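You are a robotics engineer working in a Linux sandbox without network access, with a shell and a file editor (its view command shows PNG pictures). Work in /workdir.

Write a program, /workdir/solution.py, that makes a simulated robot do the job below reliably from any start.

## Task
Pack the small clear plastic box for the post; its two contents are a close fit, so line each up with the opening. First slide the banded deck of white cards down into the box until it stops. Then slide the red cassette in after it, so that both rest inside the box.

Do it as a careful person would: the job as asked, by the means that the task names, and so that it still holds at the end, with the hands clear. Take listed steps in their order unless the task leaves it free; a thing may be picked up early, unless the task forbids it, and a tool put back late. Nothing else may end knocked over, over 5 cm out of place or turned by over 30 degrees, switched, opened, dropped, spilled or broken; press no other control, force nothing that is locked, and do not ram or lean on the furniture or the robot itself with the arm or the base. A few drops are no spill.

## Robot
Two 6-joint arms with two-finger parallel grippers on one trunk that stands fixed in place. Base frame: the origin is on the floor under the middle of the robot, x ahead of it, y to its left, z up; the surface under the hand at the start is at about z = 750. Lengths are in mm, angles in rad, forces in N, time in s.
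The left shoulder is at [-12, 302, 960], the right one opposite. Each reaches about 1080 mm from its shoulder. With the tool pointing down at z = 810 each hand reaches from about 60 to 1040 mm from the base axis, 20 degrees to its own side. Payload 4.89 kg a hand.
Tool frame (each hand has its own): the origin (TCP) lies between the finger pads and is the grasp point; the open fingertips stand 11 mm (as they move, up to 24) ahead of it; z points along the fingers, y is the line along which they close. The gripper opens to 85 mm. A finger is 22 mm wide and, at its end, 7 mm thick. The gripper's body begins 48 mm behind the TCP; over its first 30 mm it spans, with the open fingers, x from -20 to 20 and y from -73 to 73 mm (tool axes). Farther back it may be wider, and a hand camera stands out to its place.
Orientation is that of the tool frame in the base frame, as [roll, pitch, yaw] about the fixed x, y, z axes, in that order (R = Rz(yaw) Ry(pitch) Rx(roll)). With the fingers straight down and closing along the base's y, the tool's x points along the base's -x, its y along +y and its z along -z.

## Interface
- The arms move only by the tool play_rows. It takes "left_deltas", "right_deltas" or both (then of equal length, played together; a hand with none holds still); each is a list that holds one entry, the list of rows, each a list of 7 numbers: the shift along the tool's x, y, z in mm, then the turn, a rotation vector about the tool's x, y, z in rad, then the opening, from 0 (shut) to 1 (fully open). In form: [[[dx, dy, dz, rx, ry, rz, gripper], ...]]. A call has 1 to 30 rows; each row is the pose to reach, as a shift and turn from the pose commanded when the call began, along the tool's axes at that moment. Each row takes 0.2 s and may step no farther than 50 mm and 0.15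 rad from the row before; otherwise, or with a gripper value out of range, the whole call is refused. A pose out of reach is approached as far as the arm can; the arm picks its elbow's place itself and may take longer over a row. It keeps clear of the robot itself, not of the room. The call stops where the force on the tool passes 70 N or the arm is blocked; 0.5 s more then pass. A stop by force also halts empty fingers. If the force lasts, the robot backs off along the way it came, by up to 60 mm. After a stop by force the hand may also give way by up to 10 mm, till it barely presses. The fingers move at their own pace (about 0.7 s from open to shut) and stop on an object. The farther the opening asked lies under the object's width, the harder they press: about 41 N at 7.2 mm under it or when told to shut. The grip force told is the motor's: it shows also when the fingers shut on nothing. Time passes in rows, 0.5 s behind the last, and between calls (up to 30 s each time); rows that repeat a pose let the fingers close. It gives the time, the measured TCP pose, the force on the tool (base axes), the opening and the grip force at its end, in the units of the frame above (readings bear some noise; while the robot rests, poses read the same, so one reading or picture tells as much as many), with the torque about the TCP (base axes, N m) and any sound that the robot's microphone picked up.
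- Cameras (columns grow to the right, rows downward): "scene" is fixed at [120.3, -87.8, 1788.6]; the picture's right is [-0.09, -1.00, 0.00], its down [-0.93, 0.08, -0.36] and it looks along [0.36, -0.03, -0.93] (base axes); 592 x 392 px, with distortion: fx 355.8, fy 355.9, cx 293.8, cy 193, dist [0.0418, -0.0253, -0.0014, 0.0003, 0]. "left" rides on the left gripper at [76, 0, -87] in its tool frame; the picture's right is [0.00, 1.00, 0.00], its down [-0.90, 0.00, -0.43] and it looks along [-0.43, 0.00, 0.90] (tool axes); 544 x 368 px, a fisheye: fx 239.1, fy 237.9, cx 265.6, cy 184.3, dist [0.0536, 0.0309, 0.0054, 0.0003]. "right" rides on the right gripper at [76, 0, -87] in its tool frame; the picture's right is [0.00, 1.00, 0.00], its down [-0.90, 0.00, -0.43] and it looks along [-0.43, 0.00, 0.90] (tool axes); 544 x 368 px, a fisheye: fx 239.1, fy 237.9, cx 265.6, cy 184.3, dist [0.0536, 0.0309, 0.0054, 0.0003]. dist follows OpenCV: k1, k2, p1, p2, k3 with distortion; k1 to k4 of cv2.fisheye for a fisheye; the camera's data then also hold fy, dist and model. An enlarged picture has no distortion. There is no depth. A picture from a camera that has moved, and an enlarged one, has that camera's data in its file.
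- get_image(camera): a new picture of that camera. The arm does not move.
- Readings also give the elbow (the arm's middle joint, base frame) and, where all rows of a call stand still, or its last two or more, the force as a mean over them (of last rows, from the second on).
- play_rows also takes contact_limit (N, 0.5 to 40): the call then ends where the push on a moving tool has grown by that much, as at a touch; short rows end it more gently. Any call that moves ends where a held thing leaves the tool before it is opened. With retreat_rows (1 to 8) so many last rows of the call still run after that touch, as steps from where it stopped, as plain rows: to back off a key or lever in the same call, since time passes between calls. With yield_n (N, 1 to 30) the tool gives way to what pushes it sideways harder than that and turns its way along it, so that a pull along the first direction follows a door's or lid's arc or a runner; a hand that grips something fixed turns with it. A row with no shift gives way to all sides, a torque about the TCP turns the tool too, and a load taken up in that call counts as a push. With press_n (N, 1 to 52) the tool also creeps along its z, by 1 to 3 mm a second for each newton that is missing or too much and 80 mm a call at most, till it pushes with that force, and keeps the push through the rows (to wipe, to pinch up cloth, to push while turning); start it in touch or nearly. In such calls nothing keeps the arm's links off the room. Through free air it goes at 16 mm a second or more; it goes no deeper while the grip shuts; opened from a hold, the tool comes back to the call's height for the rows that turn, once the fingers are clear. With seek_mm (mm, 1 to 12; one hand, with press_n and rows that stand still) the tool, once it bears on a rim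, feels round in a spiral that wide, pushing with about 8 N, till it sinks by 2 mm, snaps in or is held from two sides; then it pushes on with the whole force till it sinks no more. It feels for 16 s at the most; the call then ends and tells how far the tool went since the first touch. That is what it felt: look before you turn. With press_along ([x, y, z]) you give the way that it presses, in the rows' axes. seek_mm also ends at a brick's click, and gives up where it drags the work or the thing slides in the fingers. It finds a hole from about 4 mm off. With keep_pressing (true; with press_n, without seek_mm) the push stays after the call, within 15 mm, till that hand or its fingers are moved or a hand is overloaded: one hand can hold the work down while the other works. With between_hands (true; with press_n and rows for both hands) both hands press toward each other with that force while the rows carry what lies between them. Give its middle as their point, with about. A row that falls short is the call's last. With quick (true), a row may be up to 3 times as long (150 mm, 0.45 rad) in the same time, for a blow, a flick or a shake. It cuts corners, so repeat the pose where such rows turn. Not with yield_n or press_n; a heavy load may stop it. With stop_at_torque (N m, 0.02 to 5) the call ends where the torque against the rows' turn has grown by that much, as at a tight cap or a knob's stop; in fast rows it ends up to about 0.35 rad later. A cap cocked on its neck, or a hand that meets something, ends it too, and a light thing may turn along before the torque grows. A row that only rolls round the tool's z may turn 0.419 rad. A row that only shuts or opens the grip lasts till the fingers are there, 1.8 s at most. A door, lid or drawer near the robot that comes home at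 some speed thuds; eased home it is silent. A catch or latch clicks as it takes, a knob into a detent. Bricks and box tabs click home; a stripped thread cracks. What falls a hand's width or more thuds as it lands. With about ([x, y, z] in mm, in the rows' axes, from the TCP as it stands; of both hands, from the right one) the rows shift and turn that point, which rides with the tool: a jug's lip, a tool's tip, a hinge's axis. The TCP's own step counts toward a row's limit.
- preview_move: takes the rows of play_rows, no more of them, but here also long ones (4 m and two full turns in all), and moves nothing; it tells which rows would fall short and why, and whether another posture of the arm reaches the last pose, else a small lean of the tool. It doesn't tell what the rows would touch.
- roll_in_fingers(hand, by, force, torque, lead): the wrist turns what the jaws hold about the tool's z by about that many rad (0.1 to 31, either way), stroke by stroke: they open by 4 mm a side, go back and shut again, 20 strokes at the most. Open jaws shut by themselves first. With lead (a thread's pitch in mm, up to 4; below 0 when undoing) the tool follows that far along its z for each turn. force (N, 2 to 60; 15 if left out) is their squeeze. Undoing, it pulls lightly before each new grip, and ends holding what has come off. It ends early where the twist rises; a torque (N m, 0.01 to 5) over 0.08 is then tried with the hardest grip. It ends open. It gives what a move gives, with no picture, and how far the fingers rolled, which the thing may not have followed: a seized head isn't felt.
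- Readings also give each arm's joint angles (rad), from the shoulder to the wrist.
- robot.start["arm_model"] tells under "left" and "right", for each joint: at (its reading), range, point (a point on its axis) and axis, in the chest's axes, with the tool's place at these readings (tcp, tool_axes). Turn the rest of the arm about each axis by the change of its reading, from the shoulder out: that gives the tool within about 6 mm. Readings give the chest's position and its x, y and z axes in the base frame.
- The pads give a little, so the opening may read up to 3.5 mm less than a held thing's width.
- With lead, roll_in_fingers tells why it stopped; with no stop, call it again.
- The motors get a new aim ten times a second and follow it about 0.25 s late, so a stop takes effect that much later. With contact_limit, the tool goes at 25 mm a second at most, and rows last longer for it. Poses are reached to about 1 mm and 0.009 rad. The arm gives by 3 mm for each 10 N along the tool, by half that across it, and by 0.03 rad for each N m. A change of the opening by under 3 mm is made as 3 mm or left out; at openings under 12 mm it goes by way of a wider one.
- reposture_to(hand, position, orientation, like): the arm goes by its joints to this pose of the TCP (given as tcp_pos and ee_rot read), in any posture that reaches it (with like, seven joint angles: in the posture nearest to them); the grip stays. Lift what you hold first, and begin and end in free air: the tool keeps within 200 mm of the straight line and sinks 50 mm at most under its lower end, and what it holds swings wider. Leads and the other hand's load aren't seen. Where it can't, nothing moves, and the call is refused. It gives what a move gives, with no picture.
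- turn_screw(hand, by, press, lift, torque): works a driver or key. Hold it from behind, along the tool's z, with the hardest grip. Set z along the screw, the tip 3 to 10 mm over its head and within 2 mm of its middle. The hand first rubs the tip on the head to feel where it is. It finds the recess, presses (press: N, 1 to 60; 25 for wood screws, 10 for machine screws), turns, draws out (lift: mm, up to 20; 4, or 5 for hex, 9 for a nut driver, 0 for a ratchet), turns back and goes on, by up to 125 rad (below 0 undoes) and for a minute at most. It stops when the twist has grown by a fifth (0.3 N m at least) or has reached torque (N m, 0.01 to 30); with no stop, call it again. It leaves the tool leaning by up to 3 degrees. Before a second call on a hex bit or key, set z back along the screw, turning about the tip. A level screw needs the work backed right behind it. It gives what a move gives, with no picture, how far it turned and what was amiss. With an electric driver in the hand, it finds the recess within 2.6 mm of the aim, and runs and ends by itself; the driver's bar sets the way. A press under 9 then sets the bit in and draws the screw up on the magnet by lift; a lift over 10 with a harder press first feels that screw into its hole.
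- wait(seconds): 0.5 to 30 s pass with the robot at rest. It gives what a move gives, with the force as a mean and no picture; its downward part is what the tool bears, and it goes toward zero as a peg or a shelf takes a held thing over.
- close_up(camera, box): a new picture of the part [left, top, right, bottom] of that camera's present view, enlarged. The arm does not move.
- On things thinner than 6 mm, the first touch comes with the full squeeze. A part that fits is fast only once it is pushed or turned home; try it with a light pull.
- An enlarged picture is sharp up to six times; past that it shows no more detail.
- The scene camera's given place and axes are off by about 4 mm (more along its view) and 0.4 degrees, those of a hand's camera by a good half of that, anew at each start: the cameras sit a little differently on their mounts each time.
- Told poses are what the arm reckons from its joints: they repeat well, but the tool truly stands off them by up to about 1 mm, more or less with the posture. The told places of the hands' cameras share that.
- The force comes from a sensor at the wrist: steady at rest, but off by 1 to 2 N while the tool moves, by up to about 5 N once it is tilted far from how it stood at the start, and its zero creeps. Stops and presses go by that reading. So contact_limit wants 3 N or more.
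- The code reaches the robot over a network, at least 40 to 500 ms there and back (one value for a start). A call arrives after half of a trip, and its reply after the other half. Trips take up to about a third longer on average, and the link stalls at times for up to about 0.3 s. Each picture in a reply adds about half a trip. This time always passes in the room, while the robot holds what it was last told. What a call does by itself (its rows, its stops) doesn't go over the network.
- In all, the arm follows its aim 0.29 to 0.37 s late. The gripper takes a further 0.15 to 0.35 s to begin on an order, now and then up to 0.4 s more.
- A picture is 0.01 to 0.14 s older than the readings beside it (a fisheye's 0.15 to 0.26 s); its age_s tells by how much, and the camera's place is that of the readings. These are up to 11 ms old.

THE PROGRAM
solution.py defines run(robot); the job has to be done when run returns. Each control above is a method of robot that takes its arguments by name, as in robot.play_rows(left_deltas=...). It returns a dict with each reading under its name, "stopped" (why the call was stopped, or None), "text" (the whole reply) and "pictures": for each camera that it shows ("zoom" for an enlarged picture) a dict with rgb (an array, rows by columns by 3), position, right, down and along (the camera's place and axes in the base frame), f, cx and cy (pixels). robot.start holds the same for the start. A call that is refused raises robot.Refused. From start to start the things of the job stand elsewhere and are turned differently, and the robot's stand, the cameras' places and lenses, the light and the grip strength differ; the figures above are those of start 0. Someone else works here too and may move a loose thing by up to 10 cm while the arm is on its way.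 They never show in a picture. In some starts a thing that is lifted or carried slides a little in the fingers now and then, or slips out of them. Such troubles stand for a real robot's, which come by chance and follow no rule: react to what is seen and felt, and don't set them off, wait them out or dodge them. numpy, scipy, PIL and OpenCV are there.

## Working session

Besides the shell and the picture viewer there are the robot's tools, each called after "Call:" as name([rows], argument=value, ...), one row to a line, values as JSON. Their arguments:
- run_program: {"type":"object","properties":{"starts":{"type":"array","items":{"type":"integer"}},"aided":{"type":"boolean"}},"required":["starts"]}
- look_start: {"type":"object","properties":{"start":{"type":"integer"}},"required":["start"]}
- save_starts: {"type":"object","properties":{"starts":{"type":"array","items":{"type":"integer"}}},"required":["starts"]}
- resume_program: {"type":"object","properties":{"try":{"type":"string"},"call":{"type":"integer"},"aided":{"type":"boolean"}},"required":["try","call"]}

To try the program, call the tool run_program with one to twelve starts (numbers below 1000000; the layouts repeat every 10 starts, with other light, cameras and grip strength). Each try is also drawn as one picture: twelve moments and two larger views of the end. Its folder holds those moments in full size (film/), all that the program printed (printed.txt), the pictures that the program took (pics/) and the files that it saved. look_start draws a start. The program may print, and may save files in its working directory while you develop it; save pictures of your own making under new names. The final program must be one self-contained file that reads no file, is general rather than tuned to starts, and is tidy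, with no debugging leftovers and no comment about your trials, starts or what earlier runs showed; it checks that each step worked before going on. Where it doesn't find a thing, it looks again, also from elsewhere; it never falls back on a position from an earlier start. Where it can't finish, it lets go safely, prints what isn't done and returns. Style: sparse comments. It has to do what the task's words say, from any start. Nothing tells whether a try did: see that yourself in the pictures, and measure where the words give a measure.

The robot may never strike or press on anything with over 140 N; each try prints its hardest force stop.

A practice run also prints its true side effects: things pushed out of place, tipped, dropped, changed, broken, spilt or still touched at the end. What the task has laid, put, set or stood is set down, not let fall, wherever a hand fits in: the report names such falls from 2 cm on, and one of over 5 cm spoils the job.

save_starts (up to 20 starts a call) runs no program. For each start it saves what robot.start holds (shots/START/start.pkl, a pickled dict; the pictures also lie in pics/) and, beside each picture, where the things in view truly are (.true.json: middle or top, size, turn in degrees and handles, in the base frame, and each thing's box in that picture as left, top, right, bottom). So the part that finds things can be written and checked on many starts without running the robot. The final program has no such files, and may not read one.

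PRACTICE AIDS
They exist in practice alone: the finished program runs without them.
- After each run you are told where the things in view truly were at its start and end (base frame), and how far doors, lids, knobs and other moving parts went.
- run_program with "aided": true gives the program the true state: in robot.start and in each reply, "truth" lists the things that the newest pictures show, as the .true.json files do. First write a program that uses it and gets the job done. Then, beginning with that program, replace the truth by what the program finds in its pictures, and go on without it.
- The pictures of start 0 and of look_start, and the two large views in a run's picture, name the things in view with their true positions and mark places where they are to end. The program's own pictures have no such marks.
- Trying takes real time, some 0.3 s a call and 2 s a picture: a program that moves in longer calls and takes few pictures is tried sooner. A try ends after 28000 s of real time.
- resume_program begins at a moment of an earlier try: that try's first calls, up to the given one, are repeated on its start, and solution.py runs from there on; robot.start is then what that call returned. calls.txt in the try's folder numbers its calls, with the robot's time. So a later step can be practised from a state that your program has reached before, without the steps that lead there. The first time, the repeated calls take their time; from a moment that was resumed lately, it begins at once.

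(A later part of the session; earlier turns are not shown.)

```bash
cd /workdir && ls runs | tail -20 && cat runs/010_start40/log.txt | cut -c1-260
```

```text
005_start0
006_start10
006_start3
007_start0
007_start13
007_start3
008_start24
008_start25
009_start20
009_start21
009_start22
009_start23
009_start26
009_start27
009_start28
009_start29
009_start34
009_start35
010_start40
010_start43
[7 t=8]   spot box 4 1 780 0.55(763.2 -354.8 792.4 | 70.1 0.0 0.0) 0.24(1093.0 75.3 808.9 | 123.9 0.0 0.0) 0.17(1211.4 298.3 792.3 | 2.4 0.0 0.0)
[8 t=8]   spot box 1 1 110 0.69(763.6 -355.1 792.1 | 70.0 0.0 0.0) 0.65(763.6 -357.2 789.5 | 70.1 0.0 0.0) 0.46(745.9 -404.0 791.9 | 69.9 0.0 0.0)
[8 t=8]   spot deck 4 1 780 0.84(343.1 58.3 745.9 | -23.9 0.0 0.0) 0.23(668.6 190.0 765.2 | 1.4 0.0 0.0) 0.20(593.5 266.7 747.1 | -88.5 0.0 0.0)
[9 t=8]   spot deck 1 1 110 0.92(343.8 57.5 747.5 | -23.8 0.0 0.0) 0.92(343.8 57.5 747.5 | -23.9 0.0 0.0) 0.92(343.8 57.5 747.5 | -23.9 0.0 0.0)
[9 t=8]   spot cassette 4 1 780 0.84(431.3 -414.4 749.8 | 29.0 0.0 0.0) 0.84(431.3 -414.4 749.8 | 29.1 0.0 0.0) 0.52(431.6 -414.4 752.7 | -151.1 0.0 0.0)
[10 t=8]   spot cassette 1 1 110 0.82(431.3 -414.9 740.3 | 29.0 0.0 0.0) 0.59(431.6 -414.0 768.2 | 29.0 0.0 0.0) 0.48(432.2 -415.6 746.1 | -151.1 0.0 0.0)
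[14 t=30]   spot box 2 1 150 0.61(762.6 -358.5 801.6 | 69.6 0.0 0.0) 0.29(731.7 -372.9 801.0 | 159.8 0.0 0.0) 0.28(776.8 -389.6 800.7 | 159.7 0.0 0.0)
[14 t=30] locate right box (762.6 -358.5 801.6 | 69.6 0.0 0.0) TRUE [762.0, -358.0, 784.0] yaw -110.0 tilt None
[26 t=50] box (761.6 -357.5 803.0 | 69.9 0.0 0.0) TRUE [762.0, -358.0, 784.0] yaw -110.0 tilt None mount [ 0.81 -0.09 -2.98] [ 0.13  0.02 -0.13]
[31 t=62]   spot deck 2 1 150 0.85(342.6 55.5 755.8 | -23.9 -0.5 0.1) 0.84(342.6 55.5 755.8 | -23.9 -0.5 0.1) 0.84(342.6 55.5 755.8 | -23.9 -0.5 0.1)
[31 t=62] locate right deck (342.6 55.5 755.8 | -23.9 0.0 0.0) TRUE [343.0, 55.0, 755.0] yaw -24.0 tilt 0
[35 t=73] feel False (381.8 38.2 774.4 | 156.2 -8.4 -0.1) goal (381.4 38.5 774.8 | 155.9 -8.0 0.0) [-0.3, -0.7, -0.6]
[38 t=77] hold True r 0.81 grip (-43.3 0.7 17.7 | -0.1 -8.3 -0.2) item (342.3 56.7 766.2 | -23.6 -0.1 -0.6) low 760.4 gap 58.0 TRUE [343.0, 56.0, 765.0] yaw -23.0 tilt 1
[38 t=77] via [342.31  56.69 766.24] [ 340. -120.  750.] [ 765.76 -346.22  875.26]
[41 t=85] hold False r 0.24 grip (-43.3 0.7 17.7 | -0.1 -8.3 -0.2) item (765.4 -345.4 875.3 | -109.9 -7.3 0.0) low 863.4 gap 58.0 TRUE [764.0, -346.0, 874.0] yaw -110.0 tilt 7
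[41 t=85] track True (761.6 -357.6 803.0 | 69.9 0.0 0.0) sup 0.73 TRUE [762.0, -358.0, 784.0] yaw -110.0 tilt None
[42 t=87] lined (763.4 -353.1 852.9 | 69.7 25.9 -0.1) goal (763.3 -352.8 852.9 | 69.9 26.0 0.0) err [-0.29 -0.06] wrist [ 671.56 -443.21 1127.7 ]
[43 t=92]   STOP stopped in row 21 (right hand): the force on the tool changed by as much as was asked; the commanded pose now lies on the row's line, as far along as the tool got [751.9, -382.3, 847.7] [-0.3, -0.9, 0.7] 58.0
[43 t=92]   text stopped in row 21 (right hand): the force on the tool changed by as much as was asked; the commanded pose now lies on the row's line, as far along as the tool got
[43 t=92] feel True (751.9 -382.3 847.7 | 69.6 17.6 -0.3) goal (751.9 -382.1 846.6 | 69.6 17.6 -0.3) [-0.3, -0.9, 0.7]
[44 t=92] hold True r 0.45 grip (-32.9 0.5 18.2 | -0.1 18.8 -0.2) item (763.9 -351.3 830.1 | -110.3 1.2 0.1) low 823.5 gap 58.0 TRUE [763.0, -354.0, 812.0] yaw -110.0 tilt 26
[47 t=95] hold True r 0.84 grip (-43.2 -0.5 17.8 | 0.1 -7.3 0.1) item (763.5 -350.0 860.5 | -110.5 -34.9 0.5) low 827.2 gap 58.0 TRUE [763.0, -352.0, 859.0] yaw -110.0 tilt 36
[47 t=95] track True (760.8 -359.5 803.0 | 70.0 0.0 0.0) sup 0.70 TRUE [762.0, -358.0, 784.0] yaw -110.0 tilt None
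[48 t=97] lined (762.1 -354.9 852.5 | 70.3 25.9 0.2) goal (762.6 -354.7 852.8 | 70.0 26.0 0.0) err [0.67 0.29] wrist [ 675.21 -442.09 1127.35]
[49 t=103]   STOP stopped in row 21 (right hand): the force on the tool changed by as much as was asked; the commanded pose now lies on the row's line, as far along as the tool got [752.7, -384.5, 848.7] [-1.1, -0.9, 0.4] 58.0
[49 t=103]   text stopped in row 21 (right hand): the force on the tool changed by as much as was asked; the commanded pose now lies on the row's line, as far along as the tool got
[49 t=103] feel True (752.7 -384.5 848.7 | 70.4 18.3 0.0) goal (752.1 -384.3 846.8 | 70.4 18.7 0.3) [-1.1, -0.9, 0.4]
[50 t=103] hold True r 0.48 grip (-33.5 -0.3 20.2 | 0.4 20.0 0.1) item (764.0 -352.4 829.5 | -110.0 1.7 0.0) low 822.5 gap 58.0 TRUE [763.0, -357.0, 813.0] yaw -109.0 tilt 27
[53 t=106] hold True r 0.85 grip (-43.0 -0.3 18.3 | 0.4 -6.6 0.2) item (763.3 -353.4 861.1 | -109.9 -34.9 0.2) low 827.9 gap 58.0 TRUE [763.0, -355.0, 860.0] yaw -109.0 tilt 37
[53 t=106] track True (761.3 -359.4 802.9 | 70.0 0.0 0.0) sup 0.75 TRUE [762.0, -358.0, 784.0] yaw -110.0 tilt None
[54 t=108] lined (763.7 -354.4 851.9 | 69.9 25.3 0.1) goal (763.0 -354.9 852.4 | 70.0 25.5 0.0) err [-0.59 -0.48] wrist [ 677.67 -441.92 1127.21]
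[55 t=113]   STOP stopped in row 21 (right hand): the force on the tool changed by as much as was asked; the commanded pose now lies on the row's line, as far along as the tool got [753.2, -384.0, 849.1] [-1.0, -0.4, 0.6] 58.0
[55 t=113]   text stopped in row 21 (right hand): the force on the tool changed by as much as was asked; the commanded pose now lies on the row's line, as far along as the tool got
[55 t=113] feel True (753.2 -384.0 849.1 | 70.2 18.4 0.3) goal (753.4 -383.7 846.2 | 70.3 18.7 0.5) [-1.0, -0.4, 0.6]
[56 t=113] hold True r 0.48 grip (-33.7 -0.5 19.8 | 0.4 19.3 0.3) item (764.5 -351.9 829.9 | -110.2 0.9 -0.0) low 823.5 gap 58.0 TRUE [763.0, -356.0, 813.0] yaw -109.0 tilt 27
[59 t=116] hold True r 0.86 grip (-43.3 -0.4 17.9 | 0.2 -7.0 0.2) item (763.4 -352.6 860.7 | -109.9 -34.8 0.0) low 827.6 gap 58.0 TRUE [763.0, -354.0, 860.0] yaw -109.0 tilt 36
[59 t=116] track True (761.4 -358.4 802.9 | 69.8 0.0 0.0) sup 0.71 TRUE [762.0, -358.0, 784.0] yaw -110.0 tilt None
[60 t=118] lined (763.5 -353.8 852.5 | 69.7 25.2 -0.0) goal (763.1 -353.8 852.4 | 69.8 25.5 -0.0) err [-0.5  -0.33] wrist [ 675.6  -443.03 1127.53]
[61 t=123]   STOP stopped in row 21 (right hand): the force on the tool changed by as much as was asked; the commanded pose now lies on the row's line, as far along as the tool got [753.3, -384.1, 848.5] [-0.8, -0.8, 1.4] 58.0
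[61 t=123]   text stopped in row 21 (right hand): the force on the tool changed by as much as was asked; the commanded pose now lies on the row's line, as far along as the tool got
[61 t=123] feel True (753.3 -384.1 848.5 | 69.9 18.1 0.2) goal (752.9 -383.5 845.9 | 69.9 18.2 0.3) [-0.8, -0.8, 1.4]
[62 t=123] hold True r 0.47 grip (-31.9 -0.4 18.4 | 0.5 22.7 0.2) item (764.6 -352.8 832.7 | -110.6 4.6 -0.0) low 823.2 gap 58.0 TRUE [763.0, -356.0, 813.0] yaw -110.0 tilt 26
[65 t=126] hold True r 0.78 grip (-42.9 -0.4 17.4 | 0.2 -8.5 -0.0) item (762.7 -352.7 858.9 | -109.5 -40.2 -0.4) low 822.2 gap 58.0 TRUE [763.0, -354.0, 858.0] yaw -109.0 tilt 40
[65 t=126] track True (762.3 -356.7 802.9 | 69.8 0.0 0.0) sup 0.77 TRUE [762.0, -358.0, 784.0] yaw -110.0 tilt None
[66 t=128] lined (764.3 -352.5 852.5 | 69.9 25.8 0.0) goal (764.0 -352.0 852.7 | 69.8 26.0 -0.0) err [-0.45 -0.48] wrist [ 674.3  -444.06 1127.4 ]
[67 t=133]   STOP stopped in row 21 (right hand): the force on the tool changed by as much as was asked; the commanded pose now lies on the row's line, as far along as the tool got [754.6, -381.8, 847.3] [-1.0, -0.8, 0.2] 58.0
[67 t=133]   text stopped in row 21 (right hand): the force on the tool changed by as much as was asked; the commanded pose now lies on the row's line, as far along as the tool got
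[67 t=133] feel True (754.6 -381.8 847.3 | 70.0 17.3 -0.0) goal (754.0 -381.8 846.0 | 70.0 17.4 0.1) [-1.0, -0.8, 0.2]
[68 t=133] hold True r 0.47 grip (-31.8 -0.8 17.8 | 0.4 22.3 -0.0) item (765.4 -350.3 832.3 | -110.4 5.0 -0.0) low 822.5 gap 58.0 TRUE [765.0, -353.0, 812.0] yaw -110.0 tilt 26
[70 t=136] PRINT the deck keeps meeting the rim
[70 t=136] via [ 766.96 -344.93  875.84] [ 600. -260.  750.] [ 500.  -260.   767.5]
[72 t=143]   STOP stopped in row 8 (right hand): the force on the tool changed by as much as was asked; the commanded pose now lies on the row's line, as far along as the tool got [489.4, -291.0, 772.4] [-1.6, -0.2, 0.8] 58.0
[72 t=143]   text stopped in row 8 (right hand): the force on the tool changed by as much as was asked; the commanded pose now lies on the row's line, as far along as the tool got
[72 t=143] feel True (489.4 -291.0 772.4 | 70.4 21.9 0.1) goal (489.4 -291.0 771.4 | 70.4 22.0 0.1) [-1.6, -0.2, 0.8]
[79 t=155]   spot deck 2 1 150 0.87(499.8 -258.9 756.7 | -109.7 -0.8 -0.3) 0.86(499.9 -258.9 756.7 | -109.7 -0.8 -0.2) 0.40(479.3 -316.2 757.3 | 70.4 0.8 1.1)
[79 t=155] locate right deck (499.8 -258.9 756.7 | -109.7 0.0 0.0) TRUE [500.0, -259.0, 755.0] yaw -110.0 tilt 0
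[84 t=170] feel False (511.2 -226.5 775.9 | -110.0 15.9 -0.2) goal (511.4 -226.6 776.3 | -109.7 16.0 0.0) [1.1, 0.2, -0.1]
[87 t=174] hold False r 0.30 grip (-34.6 0.0 19.4 | 0.0 16.0 0.0) item (499.2 -259.5 766.4 | -110.0 0.1 -0.1) low 760.7 gap 58.0 TRUE [500.0, -260.0, 765.0] yaw -109.0 tilt 0
[87 t=174] via [ 499.17 -259.48  766.37] [ 560. -240.  750.] [ 766.4  -345.44  875.5 ]
[90 t=183] hold False r 0.20 grip (-34.6 0.0 19.4 | 0.0 16.0 0.0) item (767.0 -344.9 875.2 | 69.7 8.1 -0.0) low 862.7 gap 58.0 TRUE [767.0, -345.0, 874.0] yaw 70.0 tilt 8
[90 t=183] track True (761.7 -357.5 802.9 | 69.9 0.0 0.0) sup 0.72 TRUE [762.0, -358.0, 784.0] yaw -110.0 tilt None
[91 t=186] lined (763.9 -352.2 854.2 | 70.0 27.6 -0.2) goal (763.7 -352.2 853.8 | 69.9 27.5 -0.0) err [-0.11 -0.23] wrist [ 732.89 -357.54 1100.06]
[92 t=190] feel False (756.6 -372.0 847.0 | 69.9 43.3 -0.2) goal (756.4 -372.6 846.2 | 69.9 43.6 -0.2) [-2.6, 0.1, 3.0]
[93 t=190] hold False r 0.16 grip (-34.6 0.0 19.4 | 0.0 16.0 0.0) item (764.1 -351.5 813.9 | 69.9 27.3 -0.2) low 786.0 gap 58.0 TRUE [764.0, -352.0, 813.0] yaw 71.0 tilt 27
[100 t=203]   spot deck 2 1 150 0.67(760.9 -353.1 795.4 | 69.0 5.0 -2.1) 0.37(792.6 -363.5 789.6 | 69.9 1.8 2.8) 0.24(787.8 -319.2 777.9 | 8.4 4.8 4.0)
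[100 t=203] locate right deck (760.9 -353.1 795.4 | 69.0 5.0 -2.1) TRUE [762.0, -353.0, 791.0] yaw 70.0 tilt 0
[104 t=210]   spot box 2 1 150 0.66(762.0 -357.2 802.4 | 69.8 0.0 0.0) 0.41(757.9 -368.3 802.4 | 69.8 0.0 0.0) 0.39(767.8 -341.6 802.1 | 69.7 0.0 0.0)
[104 t=210] locate right box (762.0 -357.2 802.4 | 69.8 0.0 0.0) TRUE [762.0, -358.0, 784.0] yaw -110.0 tilt None
[104 t=210] inside False (3.5 2.5 -7.0 | -0.8 5.0 -2.1) dz 4.5
[109 t=222]   STOP stopped in row 5 (right hand): the force on the tool changed by as much as was asked; the commanded pose now lies on the row's line, as far along as the tool got [745.6, -391.7, 832.3] [-0.1, -0.1, 1.5] 76.0
[109 t=222]   text stopped in row 5 (right hand): the force on the tool changed by as much as was asked; the commanded pose now lies on the row's line, as far along as the tool got
[109 t=222] feel True (745.6 -391.7 832.3 | 68.9 4.9 -2.1) goal (745.5 -391.8 819.2 | 68.8 5.0 -2.1) [-0.1, -0.1, 1.5]
[109 t=222] PRINT the fingers met something beside the deck
[114 t=230]   spot deck 2 1 150 0.70(762.1 -352.7 793.0 | 69.4 2.6 -4.1) 0.31(787.7 -362.2 794.9 | 69.1 3.7 -6.8) 0.22(785.7 -326.4 782.5 | -7.1 4.8 -2.3)
[114 t=230] locate right deck (762.1 -352.7 793.0 | 69.4 2.6 -4.1) TRUE [762.0, -353.0, 791.0] yaw 70.0 tilt 0
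[118 t=237]   spot box 2 1 150 0.64(762.0 -357.3 802.8 | 69.8 0.0 0.0) 0.42(757.9 -368.5 802.5 | 69.9 0.0 0.0) 0.40(767.6 -341.9 802.5 | 69.7 0.0 0.0)
[118 t=237] locate right box (762.0 -357.3 802.8 | 69.8 0.0 0.0) TRUE [762.0, -358.0, 784.0] yaw -110.0 tilt None
[118 t=237] inside False (4.3 1.4 -9.8 | -0.4 2.6 -4.1) dz 1.7
[123 t=248]   STOP stopped in row 3 (right hand): the force on the tool changed by as much as was asked; the commanded pose now lies on the row's line, as far along as the tool got [746.9, -388.3, 831.0] [0.0, 0.0, 0.9] 76.0
[123 t=248]   text stopped in row 3 (right hand): the force on the tool changed by as much as was asked; the commanded pose now lies on the row's line, as far along as the tool got
[123 t=248] feel True (746.9 -388.3 831.0 | 66.3 2.5 -4.3) goal (746.1 -388.7 812.4 | 66.3 2.3 -4.3) [0.0, 0.0, 0.9]
[123 t=248] PRINT the fingers met something beside the deck
[128 t=257]   spot deck 2 1 150 0.70(762.2 -353.1 792.8 | 69.6 2.7 -4.0) 0.65(761.1 -353.4 795.8 | 69.1 5.5 -1.2) 0.39(785.5 -361.4 788.2 | 69.6 1.7 10.7)
[128 t=257] locate right deck (762.2 -353.1 792.8 | 69.6 2.7 -4.0) TRUE [763.0, -353.0, 791.0] yaw 70.0 tilt 0
[132 t=264]   spot box 2 1 150 0.66(762.3 -357.5 802.9 | 70.0 0.0 0.0) 0.40(768.0 -341.8 802.8 | 70.1 0.0 0.0) 0.37(756.0 -370.3 811.5 | 70.3 0.0 0.0)
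[132 t=264] locate right box (762.3 -357.5 802.9 | 70.0 0.0 0.0) TRUE [763.0, -358.0, 784.0] yaw -110.0 tilt None
[132 t=264] inside False (4.1 1.5 -10.1 | -0.4 2.7 -4.0) dz 1.4
[137 t=275]   STOP stopped in row 3 (right hand): the force on the tool changed by as much as was asked; the commanded pose now lies on the row's line, as far along as the tool got [746.3, -390.4, 830.8] [-0.1, -0.6, 1.6] 76.0
[137 t=275]   text stopped in row 3 (right hand): the force on the tool changed by as much as was asked; the commanded pose now lies on the row's line, as far along as the tool got
[137 t=275] feel True (746.3 -390.4 830.8 | 66.7 2.6 -4.4) goal (746.2 -389.5 812.7 | 66.6 2.5 -4.2) [-0.1, -0.6, 1.6]
[137 t=275] PRINT the fingers met something beside the deck
[142 t=283]   spot deck 2 1 150 0.72(762.7 -353.9 792.2 | 70.0 2.0 -5.2) 0.68(763.9 -354.1 790.9 | 69.9 1.7 -0.3) 0.42(786.1 -362.0 787.4 | 70.3 0.8 10.2)
[142 t=283] locate right deck (762.7 -353.9 792.2 | 70.0 2.0 -5.2) TRUE [763.0, -353.0, 791.0] yaw 71.0 tilt 0
[146 t=290]   spot box 2 1 150 0.66(762.4 -358.1 802.4 | 70.2 0.0 0.0) 0.42(758.3 -369.6 802.4 | 70.3 0.0 0.0) 0.41(768.0 -342.7 802.3 | 70.2 0.0 0.0)
[146 t=290] locate right box (762.4 -358.1 802.4 | 70.2 0.0 0.0) TRUE [763.0, -359.0, 784.0] yaw -110.0 tilt None
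[146 t=290] inside False (4.0 1.2 -10.2 | -0.3 2.0 -5.2) dz 1.3
[151 t=303] feel False (747.6 -390.8 810.6 | 70.2 1.9 -5.3) goal (747.7 -390.4 810.6 | 70.0 2.0 -5.2) [0.4, -0.7, 0.5]
[153 t=307] PRINT the fingers missed the deck
[158 t=315]   spot deck 2 1 150 0.69(760.8 -352.7 792.6 | 69.0 2.0 -6.6) 0.69(760.8 -352.7 792.6 | 69.1 1.9 -6.5) 0.34(786.9 -363.1 795.0 | 67.5 4.1 -6.6)
[158 t=315] locate right deck (760.8 -352.7 792.6 | 69.0 2.0 -6.6) TRUE [761.0, -353.0, 791.0] yaw 70.0 tilt 0
[162 t=322]   spot box 2 1 150 0.64(760.6 -357.1 802.3 | 69.5 0.0 0.0) 0.39(766.2 -342.0 802.3 | 69.4 0.0 0.0) 0.36(751.0 -382.3 802.8 | 69.5 0.0 0.0)
[162 t=322] locate right box (760.6 -357.1 802.3 | 69.5 0.0 0.0) TRUE [761.0, -357.0, 784.0] yaw -110.0 tilt None
[162 t=322] inside False (4.2 1.4 -9.7 | -0.4 2.0 -6.6) dz 1.8
[167 t=335] feel False (745.3 -388.2 811.0 | 69.4 2.0 -6.5) goal (744.8 -388.8 811.0 | 69.0 2.0 -6.6) [0.2, -0.2, 0.3]
[169 t=338] PRINT the fingers missed the deck
[174 t=346]   spot deck 2 1 150 0.70(759.5 -351.6 792.2 | 68.0 2.0 0.9) 0.70(758.6 -351.3 793.2 | 67.7 2.4 -5.8) 0.66(760.0 -351.5 791.0 | 66.7 0.3 -4.8)
[174 t=346] locate right deck (759.5 -351.6 792.2 | 68.0 0.0 0.0) TRUE [759.0, -351.0, 791.0] yaw 69.0 tilt 0
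[178 t=353]   spot box 2 1 150 0.65(758.5 -355.6 802.6 | 68.2 0.0 0.0) 0.38(764.4 -340.9 802.4 | 68.2 0.0 0.0) 0.38(753.2 -368.4 803.2 | 68.2 0.0 0.0)
[178 t=353] locate right box (758.5 -355.6 802.6 | 68.2 0.0 0.0) TRUE [759.0, -356.0, 784.0] yaw -112.0 tilt None
[178 t=353] inside True (4.1 0.6 -10.4 | -0.2 0.0 0.0) dz 1.1
[183 t=363]   spot cassette 2 1 150 0.80(429.6 -416.6 754.9 | 28.7 -0.2 -0.4) 0.80(429.6 -416.6 754.9 | 28.7 -0.1 -0.4) 0.35(430.0 -417.3 741.4 | 28.8 0.3 -1.9)
[183 t=363] locate right cassette (429.6 -416.6 754.9 | 28.7 0.0 0.0) TRUE [430.0, -417.0, 755.0] yaw 29.0 tilt 0
[187 t=372] feel False (390.8 -438.2 774.0 | 28.9 -0.2 0.0) goal (390.7 -437.9 774.0 | 28.7 0.0 0.0) [0.0, 0.2, -0.4]
[190 t=375] hold False r 0.30 grip (-46.0 -0.0 18.5 | 0.0 0.0 0.0) item (431.4 -416.0 765.2 | 28.9 -0.1 -0.2) low 760.2 gap 63.6 TRUE [430.0, -417.0, 765.0] yaw 29.0 tilt 0
[190 t=375] via [ 431.43 -416.    765.18] [ 540. -240.  750.] [ 762.98 -344.43  871.5 ]
[192 t=380] hold True r 0.63 grip (-45.7 -0.4 19.0 | 0.4 1.5 0.6) item (764.0 -344.9 871.6 | 67.7 3.3 -0.7) low 863.6 gap 63.6 TRUE [763.0, -347.0, 871.0] yaw 68.0 tilt 5
[192 t=380] track True (758.5 -355.6 802.6 | 68.1 0.0 0.0) sup 0.72 TRUE [759.0, -356.0, 784.0] yaw -112.0 tilt None
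[196 t=386] lined (759.2 -354.4 844.5 | 68.2 15.9 0.0) goal (759.2 -353.8 843.9 | 68.1 16.0 0.0) err [-0.06 -0.26] wrist [ 668.06 -452.62 1117.3 ]
[197 t=388]   STOP stopped in row 5 (right hand): the force on the tool changed by as much as was asked; the commanded pose now lies on the row's line, as far along as the tool got [745.3, -390.4, 870.8] [-0.3, -0.4, -0.1] 63.6
[197 t=388]   text stopped in row 5 (right hand): the force on the tool changed by as much as was asked; the commanded pose now lies on the row's line, as far along as the tool got
[197 t=388] feel True (745.3 -390.4 870.8 | 68.7 17.5 0.7) goal (745.3 -390.5 844.8 | 68.7 17.4 0.7) [-0.3, -0.4, -0.1]
[198 t=388] hold True r 0.63 grip (-45.2 -0.9 19.3 | 0.5 2.8 0.8) item (759.0 -354.1 840.7 | 68.2 14.8 -0.2) low 823.2 gap 63.6 TRUE [758.0, -356.0, 840.0] yaw 69.0 tilt 17
[201 t=391] hold True r 0.65 grip (-45.3 -0.4 18.8 | 0.6 2.5 1.1) item (763.0 -344.9 872.3 | 68.1 5.3 -0.4) low 862.7 gap 63.6 TRUE [762.0, -347.0, 871.0] yaw 69.0 tilt 7
[201 t=391] track True (758.8 -355.7 802.7 | 68.0 0.0 0.0) sup 0.69 TRUE [759.0, -356.0, 784.0] yaw -112.0 tilt None
[202 t=393] lined (760.1 -353.0 844.7 | 68.2 16.7 0.1) goal (759.6 -353.7 844.5 | 68.0 16.5 0.0) err [-0.02 -0.27] wrist [ 675.6  -446.02 1117.55]
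[203 t=395]   STOP stopped in row 5 (right hand): the force on the tool changed by as much as was asked; the commanded pose now lies on the row's line, as far along as the tool got [746.3, -388.7, 871.2] [-1.0, -0.5, -0.4] 63.6
[203 t=395]   text stopped in row 5 (right hand): the force on the tool changed by as much as was asked; the commanded pose now lies on the row's line, as far along as the tool got
[203 t=395] feel True (746.3 -388.7 871.2 | 68.8 19.2 1.3) goal (746.4 -388.5 845.7 | 68.8 19.2 1.3) [-1.0, -0.5, -0.4]
[204 t=395] hold True r 0.64 grip (-44.9 -0.5 19.1 | 0.6 4.0 1.1) item (760.1 -353.0 841.0 | 68.1 15.2 0.0) low 823.2 gap 63.6 TRUE [759.0, -355.0, 840.0] yaw 69.0 tilt 17
[207 t=398] hold True r 0.63 grip (-45.1 -0.6 19.0 | 0.6 3.6 1.2) item (764.1 -344.1 872.5 | 67.6 5.2 0.1) low 863.2 gap 63.6 TRUE [763.0, -346.0, 871.0] yaw 68.0 tilt 7
[207 t=398] track True (758.7 -355.5 802.8 | 68.0 0.0 0.0) sup 0.70 TRUE [759.0, -356.0, 784.0] yaw -112.0 tilt None
[209 t=401] lined (759.2 -353.7 844.2 | 68.1 16.6 -0.1) goal (759.5 -353.6 844.5 | 68.0 16.5 0.0) err [0.24 0.18] wrist [ 677.1  -443.19 1116.48]
[210 t=403]   STOP stopped in row 4 (right hand): the force on the tool changed by as much as was asked; the commanded pose now lies on the row's line, as far along as the tool got [746.0, -389.0, 871.6] [-0.8, 0.1, 0.2] 63.6
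[210 t=403]   text stopped in row 4 (right hand): the force on the tool changed by as much as was asked; the commanded pose now lies on the row's line, as far along as the tool got
[210 t=403] feel True (746.0 -389.0 871.6 | 68.9 20.1 1.3) goal (745.7 -389.0 845.8 | 68.8 20.2 1.3) [-0.8, 0.1, 0.2]
[211 t=403] hold True r 0.63 grip (-44.5 -0.9 19.4 | 0.8 4.7 1.1) item (759.3 -353.6 841.1 | 68.1 15.4 -0.0) low 823.2 gap 63.6 TRUE [759.0, -356.0, 840.0] yaw 69.0 tilt 18
[214 t=406] hold True r 0.64 grip (-44.8 -0.7 18.9 | 0.7 3.7 1.2) item (763.8 -344.3 872.1 | 68.2 5.9 -0.1) low 862.1 gap 63.6 TRUE [763.0, -346.0, 871.0] yaw 69.0 tilt 8
[214 t=406] track True (758.8 -355.2 802.8 | 68.0 0.0 0.0) sup 0.69 TRUE [759.0, -356.0, 784.0] yaw -112.0 tilt None
[215 t=408] lined (759.1 -353.7 844.4 | 68.1 16.9 0.0) goal (759.6 -353.2 844.9 | 68.0 17.0 0.0) err [0.28 0.21] wrist [ 678.73 -441.65 1116.57]
[216 t=409]   STOP stopped in row 5 (right hand): the force on the tool changed by as much as was asked; the commanded pose now lies on the row's line, as far along as the tool got [746.2, -388.9, 871.3] [-1.1, -0.6, -0.9] 63.6
[216 t=409]   text stopped in row 5 (right hand): the force on the tool changed by as much as was asked; the commanded pose now lies on the row's line, as far along as the tool got
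[216 t=409] feel True (746.2 -388.9 871.3 | 68.9 20.2 1.5) goal (745.8 -388.7 846.0 | 68.8 20.7 1.4) [-1.1, -0.6, -0.9]
[217 t=409] hold True r 0.64 grip (-44.3 -0.8 19.2 | 0.6 5.5 1.2) item (759.5 -353.3 841.5 | 68.2 14.7 0.1) low 824.1 gap 63.6 TRUE [759.0, -355.0, 841.0] yaw 69.0 tilt 17
[220 t=412] hold True r 0.64 grip (-44.6 -0.7 18.6 | 0.5 4.8 1.3) item (763.4 -343.8 871.7 | 67.9 5.8 0.1) low 861.9 gap 63.6 TRUE [763.0, -345.0, 871.0] yaw 68.0 tilt 7
[220 t=412] track True (758.7 -355.2 802.8 | 68.0 0.0 0.0) sup 0.73 TRUE [759.0, -356.0, 784.0] yaw -112.0 tilt None
[221 t=414] lined (759.5 -353.4 844.6 | 67.9 17.1 0.0) goal (759.5 -353.2 844.9 | 68.0 17.0 0.0) err [-0.08 -0.03] wrist [ 682.8  -437.61 1116.12]
[222 t=416]   STOP stopped in row 4 (right hand): the force on the tool changed by as much as was asked; the commanded pose now lies on the row's line, as far along as the tool got [746.4, -388.0, 871.0] [-1.1, 0.2, -0.8] 63.6
[222 t=416]   text stopped in row 4 (right hand): the force on the tool changed by as much as was asked; the commanded pose now lies on the row's line, as far along as the tool got
[222 t=416] feel True (746.4 -388.0 871.0 | 68.5 21.9 1.5) goal (746.2 -388.0 846.0 | 68.5 21.9 1.5) [-1.1, 0.2, -0.8]
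[223 t=416] hold True r 0.64 grip (-44.3 -1.1 19.0 | 0.7 5.6 1.4) item (759.4 -353.2 840.4 | 67.8 16.3 -0.1) low 821.7 gap 63.6 TRUE [759.0, -355.0, 840.0] yaw 68.0 tilt 18
[225 t=419] PRINT the cassette keeps meeting the rim
[225 t=419] via [ 763.08 -344.79  872.63] [ 600. -260.  750.] [ 500.   -260.    766.75]
[227 t=425]   STOP stopped in row 7 (right hand): the force on the tool changed by as much as was asked; the commanded pose now lies on the row's line, as far along as the tool got [484.9, -301.5, 777.1] [-0.5, -0.1, -0.3] 63.6
[227 t=425]   text stopped in row 7 (right hand): the force on the tool changed by as much as was asked; the commanded pose now lies on the row's line, as far along as the tool got
[227 t=425] feel True (484.9 -301.5 777.1 | 68.5 5.4 1.4) goal (484.4 -301.7 771.7 | 68.5 5.5 1.4) [-0.5, -0.1, -0.3]
[234 t=436]   spot cassette 2 1 150 0.76(500.2 -261.7 756.5 | 67.8 -0.0 -2.3) 0.76(500.2 -261.7 756.5 | 67.8 -0.1 -2.0) 0.60(499.7 -262.1 759.5 | 68.1 1.3 6.7)
[234 t=436] locate right cassette (500.2 -261.7 756.5 | 67.8 0.0 0.0) TRUE [500.0, -262.0, 755.0] yaw 68.0 tilt 0
[239 t=452] feel False (512.8 -230.5 773.1 | -111.8 16.1 0.1) goal (512.5 -230.7 773.2 | -112.1 16.0 0.0) [1.0, 0.4, 0.0]
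[242 t=455] hold True r 0.62 grip (-34.8 0.0 19.0 | -0.5 17.6 -0.3) item (498.8 -263.5 764.7 | 68.4 1.5 -0.1) low 758.6 gap 63.6 TRUE [500.0, -262.0, 764.0] yaw 69.0 tilt 0
[242 t=455] via [ 498.82 -263.48  764.7 ] [ 600. -260.  750.] [ 763.22 -344.11  872.47]
[245 t=465] hold True r 0.63 grip (-34.8 0.1 18.0 | -0.8 16.7 -0.6) item (763.6 -343.8 872.2 | -111.8 -6.6 -0.3) low 861.6 gap 63.6 TRUE [763.0, -345.0, 872.0] yaw -112.0 tilt 7
[245 t=465] track True (758.5 -355.4 802.8 | 68.1 0.0 0.0) sup 0.82 TRUE [759.0, -356.0, 784.0] yaw -112.0 tilt None
[246 t=467] lined (759.7 -352.2 847.4 | 68.1 19.9 0.1) goal (759.6 -352.6 847.4 | 68.1 20.0 0.0) err [0.08 0.08] wrist [ 714.5  -381.71 1099.89]
[247 t=471]   STOP stopped in row 16 (right hand): the force on the tool changed by as much as was asked; the commanded pose now lies on the row's line, as far along as the tool got [749.8, -377.2, 847.0] [-2.1, 0.1, 1.5] 63.6
[247 t=471]   text stopped in row 16 (right hand): the force on the tool changed by as much as was asked; the commanded pose now lies on the row's line, as far along as the tool got
[247 t=471] feel True (749.8 -377.2 847.0 | 67.2 36.4 -0.8) goal (749.7 -376.9 846.0 | 67.2 36.6 -0.9) [-2.1, 0.1, 1.5]
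[248 t=471] hold True r 0.59 grip (-34.6 0.2 18.4 | -1.0 18.6 -1.0) item (759.9 -351.8 819.0 | -111.8 -17.8 -0.5) low 798.9 gap 63.6 TRUE [760.0, -354.0, 818.0] yaw -112.0 tilt 20
[255 t=483]   spot cassette 2 1 150 0.68(758.0 -356.6 801.7 | -112.1 0.5 -0.3) 0.47(776.6 -364.1 801.6 | 67.7 0.3 2.8) 0.40(752.9 -354.6 803.4 | 67.6 0.4 -3.4)
[255 t=483] locate right cassette (758.0 -356.6 801.7 | -112.1 0.0 0.0) TRUE [758.0, -357.0, 801.0] yaw -112.0 tilt 0
[259 t=491]   spot box 2 1 150 0.55(758.3 -355.3 802.4 | 68.1 0.0 0.0) 0.19(794.0 -388.1 803.1 | 162.6 0.0 0.0) 0.13(806.5 -361.3 802.5 | 157.9 0.0 0.0)
[259 t=491]   spot box 2 9 150 0.55(758.3 -355.3 802.4 | 68.1 0.0 0.0) 0.45(758.6 -358.3 793.6 | 68.1 0.0 0.0) 0.33(754.7 -356.3 822.9 | 68.0 0.0 0.0)
[259 t=491]   spot box 2 0 150 
[259 t=491] locate right box (758.3 -355.3 802.4 | 68.1 0.0 0.0) TRUE [759.0, -356.0, 784.0] yaw -112.0 tilt None
[259 t=491] inside True (-1.4 -0.2 -0.8 | 179.9 0.0 0.0) dz 0.5
[260 t=500] END real 567
```

```bash
cd /workdir && cat runs/010_start43/log.txt | cut -c1-260; ls runs/010_start43 runs/010_start43/pics | head -100; cat mont.py
```

```text
[7 t=7]   spot box 4 1 780 0.59(765.0 -348.1 796.1 | 69.8 0.0 0.0) 0.37(1258.3 164.2 786.8 | 113.9 0.0 0.0) 0.35(671.8 457.7 775.8 | 1.0 0.0 0.0)
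[8 t=7]   spot box 1 1 110 0.68(765.7 -348.2 794.6 | 69.9 0.0 0.0) 0.52(761.8 -357.0 796.3 | 70.1 0.0 0.0) 0.39(758.5 -346.3 779.2 | 69.5 0.0 0.0)
[8 t=7]   spot deck 4 1 780 0.80(342.8 -31.3 736.3 | 58.1 0.0 0.0) 0.24(490.2 -170.2 759.6 | -112.3 0.0 0.0) 0.22(607.2 292.7 715.8 | -89.0 0.0 0.0)
[9 t=7]   spot deck 1 1 110 0.88(343.5 -36.2 750.6 | 58.1 0.0 0.0) 0.88(343.5 -36.1 750.4 | 58.0 0.0 0.0) 0.88(343.4 -36.1 750.3 | 58.0 0.0 0.0)
[9 t=7]   spot cassette 4 1 780 0.74(493.2 -168.2 747.1 | -111.5 0.0 0.0) 0.21(604.2 -58.7 777.6 | 91.4 0.0 0.0) 0.16(607.0 -29.0 760.9 | -89.9 0.0 0.0)
[10 t=7]   spot cassette 1 1 110 0.81(494.6 -166.5 732.9 | -112.3 0.0 0.0) 0.81(494.6 -166.5 732.9 | -112.3 0.0 0.0) 0.75(491.3 -170.3 754.2 | -112.1 0.0 0.0)
[14 t=33]   spot box 2 1 150 0.55(762.8 -363.3 795.8 | 70.1 0.0 0.0) 0.43(757.0 -379.6 795.9 | 70.0 0.0 0.0) 0.32(773.8 -333.1 795.5 | 70.2 0.0 0.0)
[14 t=33]   spot box 2 9 150 0.55(763.9 -360.2 795.8 | 70.3 0.0 0.0) 0.55(762.9 -363.3 795.8 | 70.1 0.0 0.0) 0.36(765.4 -360.5 805.4 | 70.2 0.0 0.0)
[14 t=33]   spot box 2 0 150 
[14 t=33] locate right box (763.9 -360.2 795.8 | 70.3 0.0 0.0) TRUE [762.0, -358.0, 784.0] yaw -110.0 tilt None
[26 t=58] box (761.6 -359.4 798.0 | 70.0 0.0 0.0) TRUE [762.0, -358.0, 784.0] yaw -110.0 tilt None mount [ 2.61 -1.11 -1.88] [ 0.07  0.04 -0.04]
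[31 t=72]   spot deck 2 1 150 0.88(340.1 -47.8 751.3 | 58.3 -0.2 -2.3) 0.88(340.1 -47.8 751.3 | 58.3 -0.2 -2.5) 0.37(319.1 -34.8 750.6 | 58.2 -0.4 -2.0)
[31 t=72] locate right deck (340.1 -47.8 751.3 | 58.3 -0.2 -2.3) TRUE [340.0, -46.0, 755.0] yaw 58.0 tilt 0
[35 t=84] feel False (362.0 -10.9 770.6 | -121.8 -8.1 2.4) goal (361.7 -11.5 770.6 | -121.9 -7.8 2.3) [0.5, 0.6, 1.1]
[38 t=88] hold True r 0.81 grip (-43.5 0.2 19.8 | -0.4 -8.2 1.1) item (339.9 -48.3 760.0 | 58.9 -0.3 -1.1) low 753.7 gap 58.1 TRUE [340.0, -47.0, 763.0] yaw 59.0 tilt 0
[38 t=88] via [339.89 -48.29 759.98] [ 380. -260.  750.] [ 765.68 -348.08  869.85]
[41 t=100] hold False r 0.21 grip (-43.5 0.2 19.8 | -0.4 -8.2 1.1) item (766.7 -345.9 868.7 | -109.9 -6.8 -0.1) low 857.2 gap 58.1 TRUE [766.0, -346.0, 873.0] yaw -110.0 tilt 7
[41 t=100] track True (761.5 -359.2 798.1 | 70.1 0.0 0.0) sup 0.74 TRUE [762.0, -358.0, 784.0] yaw -110.0 tilt None
[42 t=102] lined (762.7 -354.3 846.1 | 70.5 24.6 0.2) goal (763.0 -355.0 846.8 | 70.1 24.5 0.0) err [0.84 0.4 ] wrist [ 673.92 -450.09 1124.88]
[43 t=107] feel False (752.3 -384.3 843.4 | 70.0 16.2 1.0) goal (752.1 -383.7 842.0 | 70.0 16.4 1.1) [-0.1, 0.8, 1.9]
[44 t=107] hold False r 0.18 grip (-43.5 0.2 19.8 | -0.4 -8.2 1.1) item (763.0 -354.8 807.4 | -109.6 -24.4 -0.0) low 781.7 gap 58.1 TRUE [763.0, -354.0, 811.0] yaw -110.0 tilt 24
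[51 t=121]   spot deck 2 1 150 0.73(762.4 -356.8 787.8 | -109.2 -1.6 4.6) 0.71(763.0 -356.9 787.3 | -108.3 -0.9 0.2) 0.35(785.0 -364.1 784.2 | -108.1 -0.3 -9.7)
[51 t=121] locate right deck (762.4 -356.8 787.8 | -109.2 -1.6 4.6) TRUE [763.0, -356.0, 791.0] yaw -108.0 tilt 0
[55 t=129]   spot box 2 1 150 0.62(762.6 -360.0 798.4 | 70.8 0.0 0.0) 0.43(758.6 -371.3 798.5 | 70.9 0.0 0.0) 0.37(767.2 -346.8 798.4 | 70.6 0.0 0.0)
[55 t=129] locate right box (762.6 -360.0 798.4 | 70.8 0.0 0.0) TRUE [763.0, -359.0, 784.0] yaw -109.0 tilt None
[55 t=129] inside False (2.9 1.2 -10.6 | -179.9 -1.6 4.6) dz 0.9
[57 t=133] PRINT the deck is not where it was
[62 t=143]   spot deck 2 1 150 0.71(762.4 -356.9 787.9 | -109.2 -1.6 5.1) 0.71(762.9 -356.9 787.4 | -108.3 -0.9 -0.8) 0.37(784.6 -364.1 784.4 | -108.6 -0.5 -9.9)
[62 t=143] locate right deck (762.4 -356.9 787.9 | -109.2 -1.6 5.1) TRUE [763.0, -356.0, 791.0] yaw -108.0 tilt 0
[66 t=151]   spot box 2 1 150 0.61(762.5 -359.8 798.3 | 70.7 0.0 0.0) 0.42(758.6 -370.8 798.3 | 70.8 0.0 0.0) 0.36(766.3 -345.1 806.0 | 70.7 0.0 0.0)
[66 t=151] locate right box (762.5 -359.8 798.3 | 70.7 0.0 0.0) TRUE [763.0, -359.0, 784.0] yaw -109.0 tilt None
[66 t=151] inside False (2.7 1.1 -10.4 | -180.0 -1.6 5.1) dz 1.1
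[70 t=159] feel False (748.0 -393.9 806.4 | 70.8 1.8 -5.0) goal (748.0 -393.7 806.1 | 70.8 1.6 -5.1) [0.1, 0.6, 0.1]
[72 t=163] PRINT the fingers missed the deck
[77 t=173]   spot deck 2 1 150 0.69(761.0 -356.1 787.9 | -109.7 -1.2 5.4) 0.36(783.3 -363.6 783.6 | -109.1 -0.1 -9.8) 0.18(754.9 -372.5 791.4 | -110.0 -2.9 -3.9)
[77 t=173] locate right deck (761.0 -356.1 787.9 | -109.7 -1.2 5.4) TRUE [761.0, -355.0, 791.0] yaw -109.0 tilt 0
[81 t=181]   spot box 2 1 150 0.62(761.2 -359.0 798.3 | 70.1 0.0 0.0) 0.42(755.7 -374.3 798.0 | 70.1 0.0 0.0) 0.37(765.3 -343.8 806.5 | 70.2 0.0 0.0)
[81 t=181] locate right box (761.2 -359.0 798.3 | 70.1 0.0 0.0) TRUE [762.0, -358.0, 784.0] yaw -110.0 tilt None
[81 t=181] inside False (2.6 1.2 -10.4 | -179.8 -1.2 5.4) dz 1.1
[85 t=189] feel False (745.9 -392.0 807.9 | 69.4 9.1 -5.3) goal (746.1 -391.7 808.6 | 69.2 9.1 -5.4) [-0.4, 0.7, 1.0]
[87 t=193] PRINT the fingers missed the deck
[92 t=202]   spot deck 2 1 150 0.72(759.5 -355.0 788.2 | -109.9 -1.4 1.4) 0.36(780.9 -363.0 785.5 | -111.1 -1.4 -10.9) 0.32(728.6 -343.8 788.7 | -109.9 -1.2 -2.3)
[92 t=202] locate right deck (759.5 -355.0 788.2 | -109.9 0.0 0.0) TRUE [760.0, -354.0, 791.0] yaw -110.0 tilt 0
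[96 t=210]   spot box 2 1 150 0.63(759.4 -358.0 798.1 | 69.1 0.0 0.0) 0.42(755.2 -368.9 797.9 | 69.0 0.0 0.0) 0.35(767.8 -336.1 798.1 | 68.9 0.0 0.0)
[96 t=210] locate right box (759.4 -358.0 798.1 | 69.1 0.0 0.0) TRUE [760.0, -357.0, 784.0] yaw -111.0 tilt None
[96 t=210] inside True (2.8 0.9 -10.0 | -179.0 0.0 0.0) dz 1.5
[101 t=222]   spot cassette 2 1 150 0.76(488.9 -180.3 751.3 | -112.0 -0.8 1.1) 0.76(488.9 -180.3 751.3 | -112.0 -0.7 1.1) 0.23(490.6 -183.1 724.1 | -102.3 -5.4 12.7)
[101 t=222] locate right cassette (488.9 -180.3 751.3 | -112.0 0.0 0.0) TRUE [489.0, -179.0, 755.0] yaw -112.0 tilt 0
[105 t=233] feel False (470.6 -224.2 771.2 | 68.3 -16.2 -0.2) goal (470.9 -224.1 771.2 | 68.1 -16.0 0.0) [-0.2, 0.5, 0.9]
[108 t=237] hold True r 0.77 grip (-50.6 -0.3 20.0 | 0.2 -16.6 -0.3) item (489.5 -177.2 761.0 | -112.0 -0.5 -0.1) low 755.9 gap 63.6 TRUE [489.0, -179.0, 765.0] yaw -112.0 tilt 0
[108 t=237] via [ 489.46 -177.25  761.05] [ 580. -240.  750.] [ 755.07 -369.17  866.4 ]
[111 t=248] hold True r 0.73 grip (-52.2 0.3 20.1 | 0.2 -16.6 -0.4) item (754.6 -370.7 865.6 | 69.3 -4.3 0.0) low 857.2 gap 63.6 TRUE [756.0, -367.0, 869.0] yaw 69.0 tilt 4
[111 t=248] track True (758.4 -360.3 798.2 | 68.8 0.0 0.0) sup 0.65 TRUE [760.0, -357.0, 784.0] yaw -111.0 tilt None
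[114 t=253] lined (757.9 -361.4 837.2 | -111.2 13.0 -0.2) goal (757.9 -361.5 837.1 | -111.2 13.0 0.0) err [0.06 0.06] wrist [ 678.95 -436.14 1112.93]
[115 t=258]   STOP stopped in row 16 (right hand): the force on the tool changed by as much as was asked; the commanded pose now lies on the row's line, as far along as the tool got [775.4, -318.0, 840.0] [0.1, 0.4, 1.5] 63.6
[115 t=258]   text stopped in row 16 (right hand): the force on the tool changed by as much as was asked; the commanded pose now lies on the row's line, as far along as the tool got
[115 t=258] feel True (775.4 -318.0 840.0 | -111.0 -3.6 -0.5) goal (775.0 -318.3 838.5 | -111.0 -3.6 -0.5) [0.1, 0.4, 1.5]
[116 t=258] hold True r 0.68 grip (-51.3 0.0 19.3 | 0.1 -16.8 -0.6) item (758.9 -360.5 809.6 | 68.9 -13.2 -0.1) low 793.5 gap 63.6 TRUE [760.0, -358.0, 813.0] yaw 69.0 tilt 13
[123 t=271]   spot cassette 2 1 150 0.62(759.6 -358.1 797.6 | 68.8 0.7 -3.8) 0.40(762.7 -358.8 796.7 | 73.1 1.3 -4.9) 0.36(764.3 -360.2 799.1 | -110.8 4.7 1.6)
[123 t=271] locate right cassette (759.6 -358.1 797.6 | 68.8 0.7 -3.8) TRUE [760.0, -357.0, 801.0] yaw 69.0 tilt 0
[127 t=281]   spot box 2 1 150 0.51(759.5 -358.0 797.5 | 69.0 0.0 0.0) 0.17(737.1 -349.3 797.4 | 68.5 0.0 0.0) 0.12(706.6 -367.6 798.4 | 164.5 0.0 0.0)
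[127 t=281]   spot box 2 9 150 0.52(759.5 -358.0 797.5 | 69.0 0.0 0.0) 0.52(759.5 -358.0 797.5 | 69.0 0.0 0.0) 0.19(762.1 -359.5 796.0 | 68.7 0.0 0.0)
[127 t=281]   spot box 2 0 150 
[127 t=281] locate right box (759.5 -358.0 797.5 | 69.0 0.0 0.0) TRUE [760.0, -356.0, 784.0] yaw -111.0 tilt None
[127 t=281] inside True (0.0 -0.2 0.1 | -0.2 0.7 -3.8) dz 1.3
[128 t=290] END real 351
runs/010_start43:
calls.txt
deskmap.png
film
film.png
log.txt
pics
printed.txt
solution.py

runs/010_start43/pics:
000_left.json
000_left.png
000_right.json
000_right.png
000_scene.json
000_scene.png
004_zoom.json
004_zoom.png
005_zoom.json
005_zoom.png
006_zoom.json
006_zoom.png
007_zoom.json
007_zoom.png
008_zoom.json
008_zoom.png
009_zoom.json
009_zoom.png
011_zoom.json
011_zoom.png
012_zoom.json
012_zoom.png
016_zoom.json
016_zoom.png
018_zoom.json
018_zoom.png
022_zoom.json
022_zoom.png
024_zoom.json
024_zoom.png
027_zoom.json
027_zoom.png
029_zoom.json
029_zoom.png
032_zoom.json
032_zoom.png
034_zoom.json
034_zoom.png
038_zoom.json
038_zoom.png
042_zoom.json
042_zoom.png
045_zoom.json
045_zoom.png
051_zoom.json
051_zoom.png
055_zoom.json
055_zoom.png
059_zoom.json
059_zoom.png
066_zoom.json
066_zoom.png
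069_zoom.json
069_zoom.png
071_zoom.json
071_zoom.png
074_zoom.json
074_zoom.png
076_zoom.json
076_zoom.png
080_zoom.json
080_zoom.png
082_zoom.json
082_zoom.png
085_zoom.json
085_zoom.png
087_zoom.json
087_zoom.png
090_zoom.json
090_zoom.png
098_zoom.json
098_zoom.png
101_zoom.json
101_zoom.png
103_zoom.json
103_zoom.png
105_zoom.json
105_zoom.png
108_zoom.json
108_zoom.png
116_zoom.json
116_zoom.png
118_zoom.json
118_zoom.png
121_zoom.json
121_zoom.png
123_zoom.json
123_zoom.png
127_zoom.json
import sys,cv2,numpy as np
def mont(out,files,cols=3,w=600):
    ims=[]
    for f in files:
        im=cv2.imread(f) if isinstance(f,str) else f
        s=w/im.shape[1]; im=cv2.resize(im,None,fx=s,fy=s,interpolation=cv2.INTER_CUBIC if s>1 else cv2.INTER_AREA)
        if isinstance(f,str): cv2.putText(im,'/'.join(f.split('/')[-3:]),(4,14),0,0.45,(0,255,255),1)
        ims.append(im)
    h=max(i.shape[0] for i in ims); rows=(len(ims)+cols-1)//cols
    o=np.zeros((rows*h,cols*w,3),np.uint8)
    for k,im in enumerate(ims): o[k//cols*h:k//cols*h+im.shape[0],k%cols*w:k%cols*w+min(w,im.shape[1])]=im[:,:w]
    cv2.imwrite(out,o)
if __name__=='__main__':
    mont(sys.argv[1],sys.argv[4:],int(sys.argv[2]),int(sys.argv[3]))
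```

```bash
cd /workdir && sed -n '36,46p;186,200p' runs/010_start40/calls.txt | cut -c1-200; ls runs/010_start40/pics | grep png | tr '\n' ' '; cat runs/010_start40/pics/042_zoom.json; cat dev.py
```

```text
36 75.3 s play_rows
37 76.6 s play_rows
38 76.8 s close_up
39 83.7 s play_rows
40 85.0 s play_rows
41 85.2 s close_up
42 87.2 s play_rows
43 92.4 s play_rows
44 92.5 s close_up
45 94.1 s play_rows
46 95.4 s play_rows
186 369.7 s play_rows
187 371.8 s play_rows
188 374.0 s play_rows
189 375.3 s play_rows
190 375.4 s close_up
191 380.5 s play_rows
192 380.7 s close_up
193 382.4 s play_rows
194 383.8 s play_rows
195 385.1 s play_rows
196 386.4 s play_rows
197 388.0 s play_rows
198 388.1 s close_up
199 389.7 s play_rows
200 391.0 s play_rows
000_left.png 000_right.png 000_scene.png 004_zoom.png 005_zoom.png 006_zoom.png 007_zoom.png 008_zoom.png 009_zoom.png 011_zoom.png 012_zoom.png 016_zoom.png 018_zoom.png 021_zoom.png 023_zoom.png 026_zoom.png 028_zoom.png 031_zoom.png 033_zoom.png 037_zoom.png 040_zoom.png 043_zoom.png 049_zoom.png 053_zoom.png 057_zoom.png 060_zoom.png 064_zoom.png 067_zoom.png 071_zoom.png 074_zoom.png 078_zoom.png 081_zoom.png 085_zoom.png 095_zoom.png 098_zoom.png 102_zoom.png 107_zoom.png 111_zoom.png 115_zoom.png 120_zoom.png 123_zoom.png 125_zoom.png 127_zoom.png 131_zoom.png 136_zoom.png 139_zoom.png 141_zoom.png 143_zoom.png 147_zoom.png 152_zoom.png 154_zoom.png 157_zoom.png 159_zoom.png 163_zoom.png 168_zoom.png 170_zoom.png 173_zoom.png 175_zoom.png 178_zoom.png 186_zoom.png 188_zoom.png 190_zoom.png 193_zoom.png 196_zoom.png 204_zoom.png 206_zoom.png 208_zoom.png 210_zoom.png 214_zoom.png 216_zoom.png 218_zoom.png 223_zoom.png 226_zoom.png 232_zoom.png 235_zoom.png 238_zoom.png 241_zoom.png 246_zoom.png 249_zoom.png 252_zoom.png 255_zoom.png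 258_zoom.png 268_zoom.png 270_zoom.png 274_zoom.png 279_zoom.png 282_zoom.png 285_zoom.png 291_zoom.png 293_zoom.png 295_zoom.png 297_zoom.png import pickle,glob,sys,cv2,numpy as np
from mont import mont
def load(*mods):
    ns={}
    for m in mods: exec(compile(open(f'/workdir/src/{m}.py').read(),m,'exec'),ns)
    return ns
def data(pat='runs/009_*'):
    return {int(f.split('start')[1].split('/')[0]):pickle.load(open(f,'rb')) for f in sorted(glob.glob('/workdir/'+pat+'/data.pkl'))}
np.set_printoptions(precision=2,suppress=True,linewidth=170)
def views(ns,ds):
    "calibrated hand views of one data run"
    g=ns; sv=[d for d in ds if d['tag']=='survey' and d['cam']=='right'][0]; blk=g['black_level'](sv['pic'])
    m=np.zeros(6); mk=lambda d:g['View'](d['pic'],blk,m,g['gripper_blocks'](g['Pose'](d['p'],d['R']),d['gap']))
    bx=[b for b in ds if b['tag']=='box']; tb=bx[0]['truth']['clear card box']
    B=g['fit'](g['BOX'],g['flat']([*tb['top'][:2],802],np.radians(tb['yaw'])),[mk(b) for b in bx],[9,9,9,0,0,.1],reach=7,mount=m)
    return mk,B,m,blkcat: runs/010_start40/pics/042_zoom.json: No such file or directory
```

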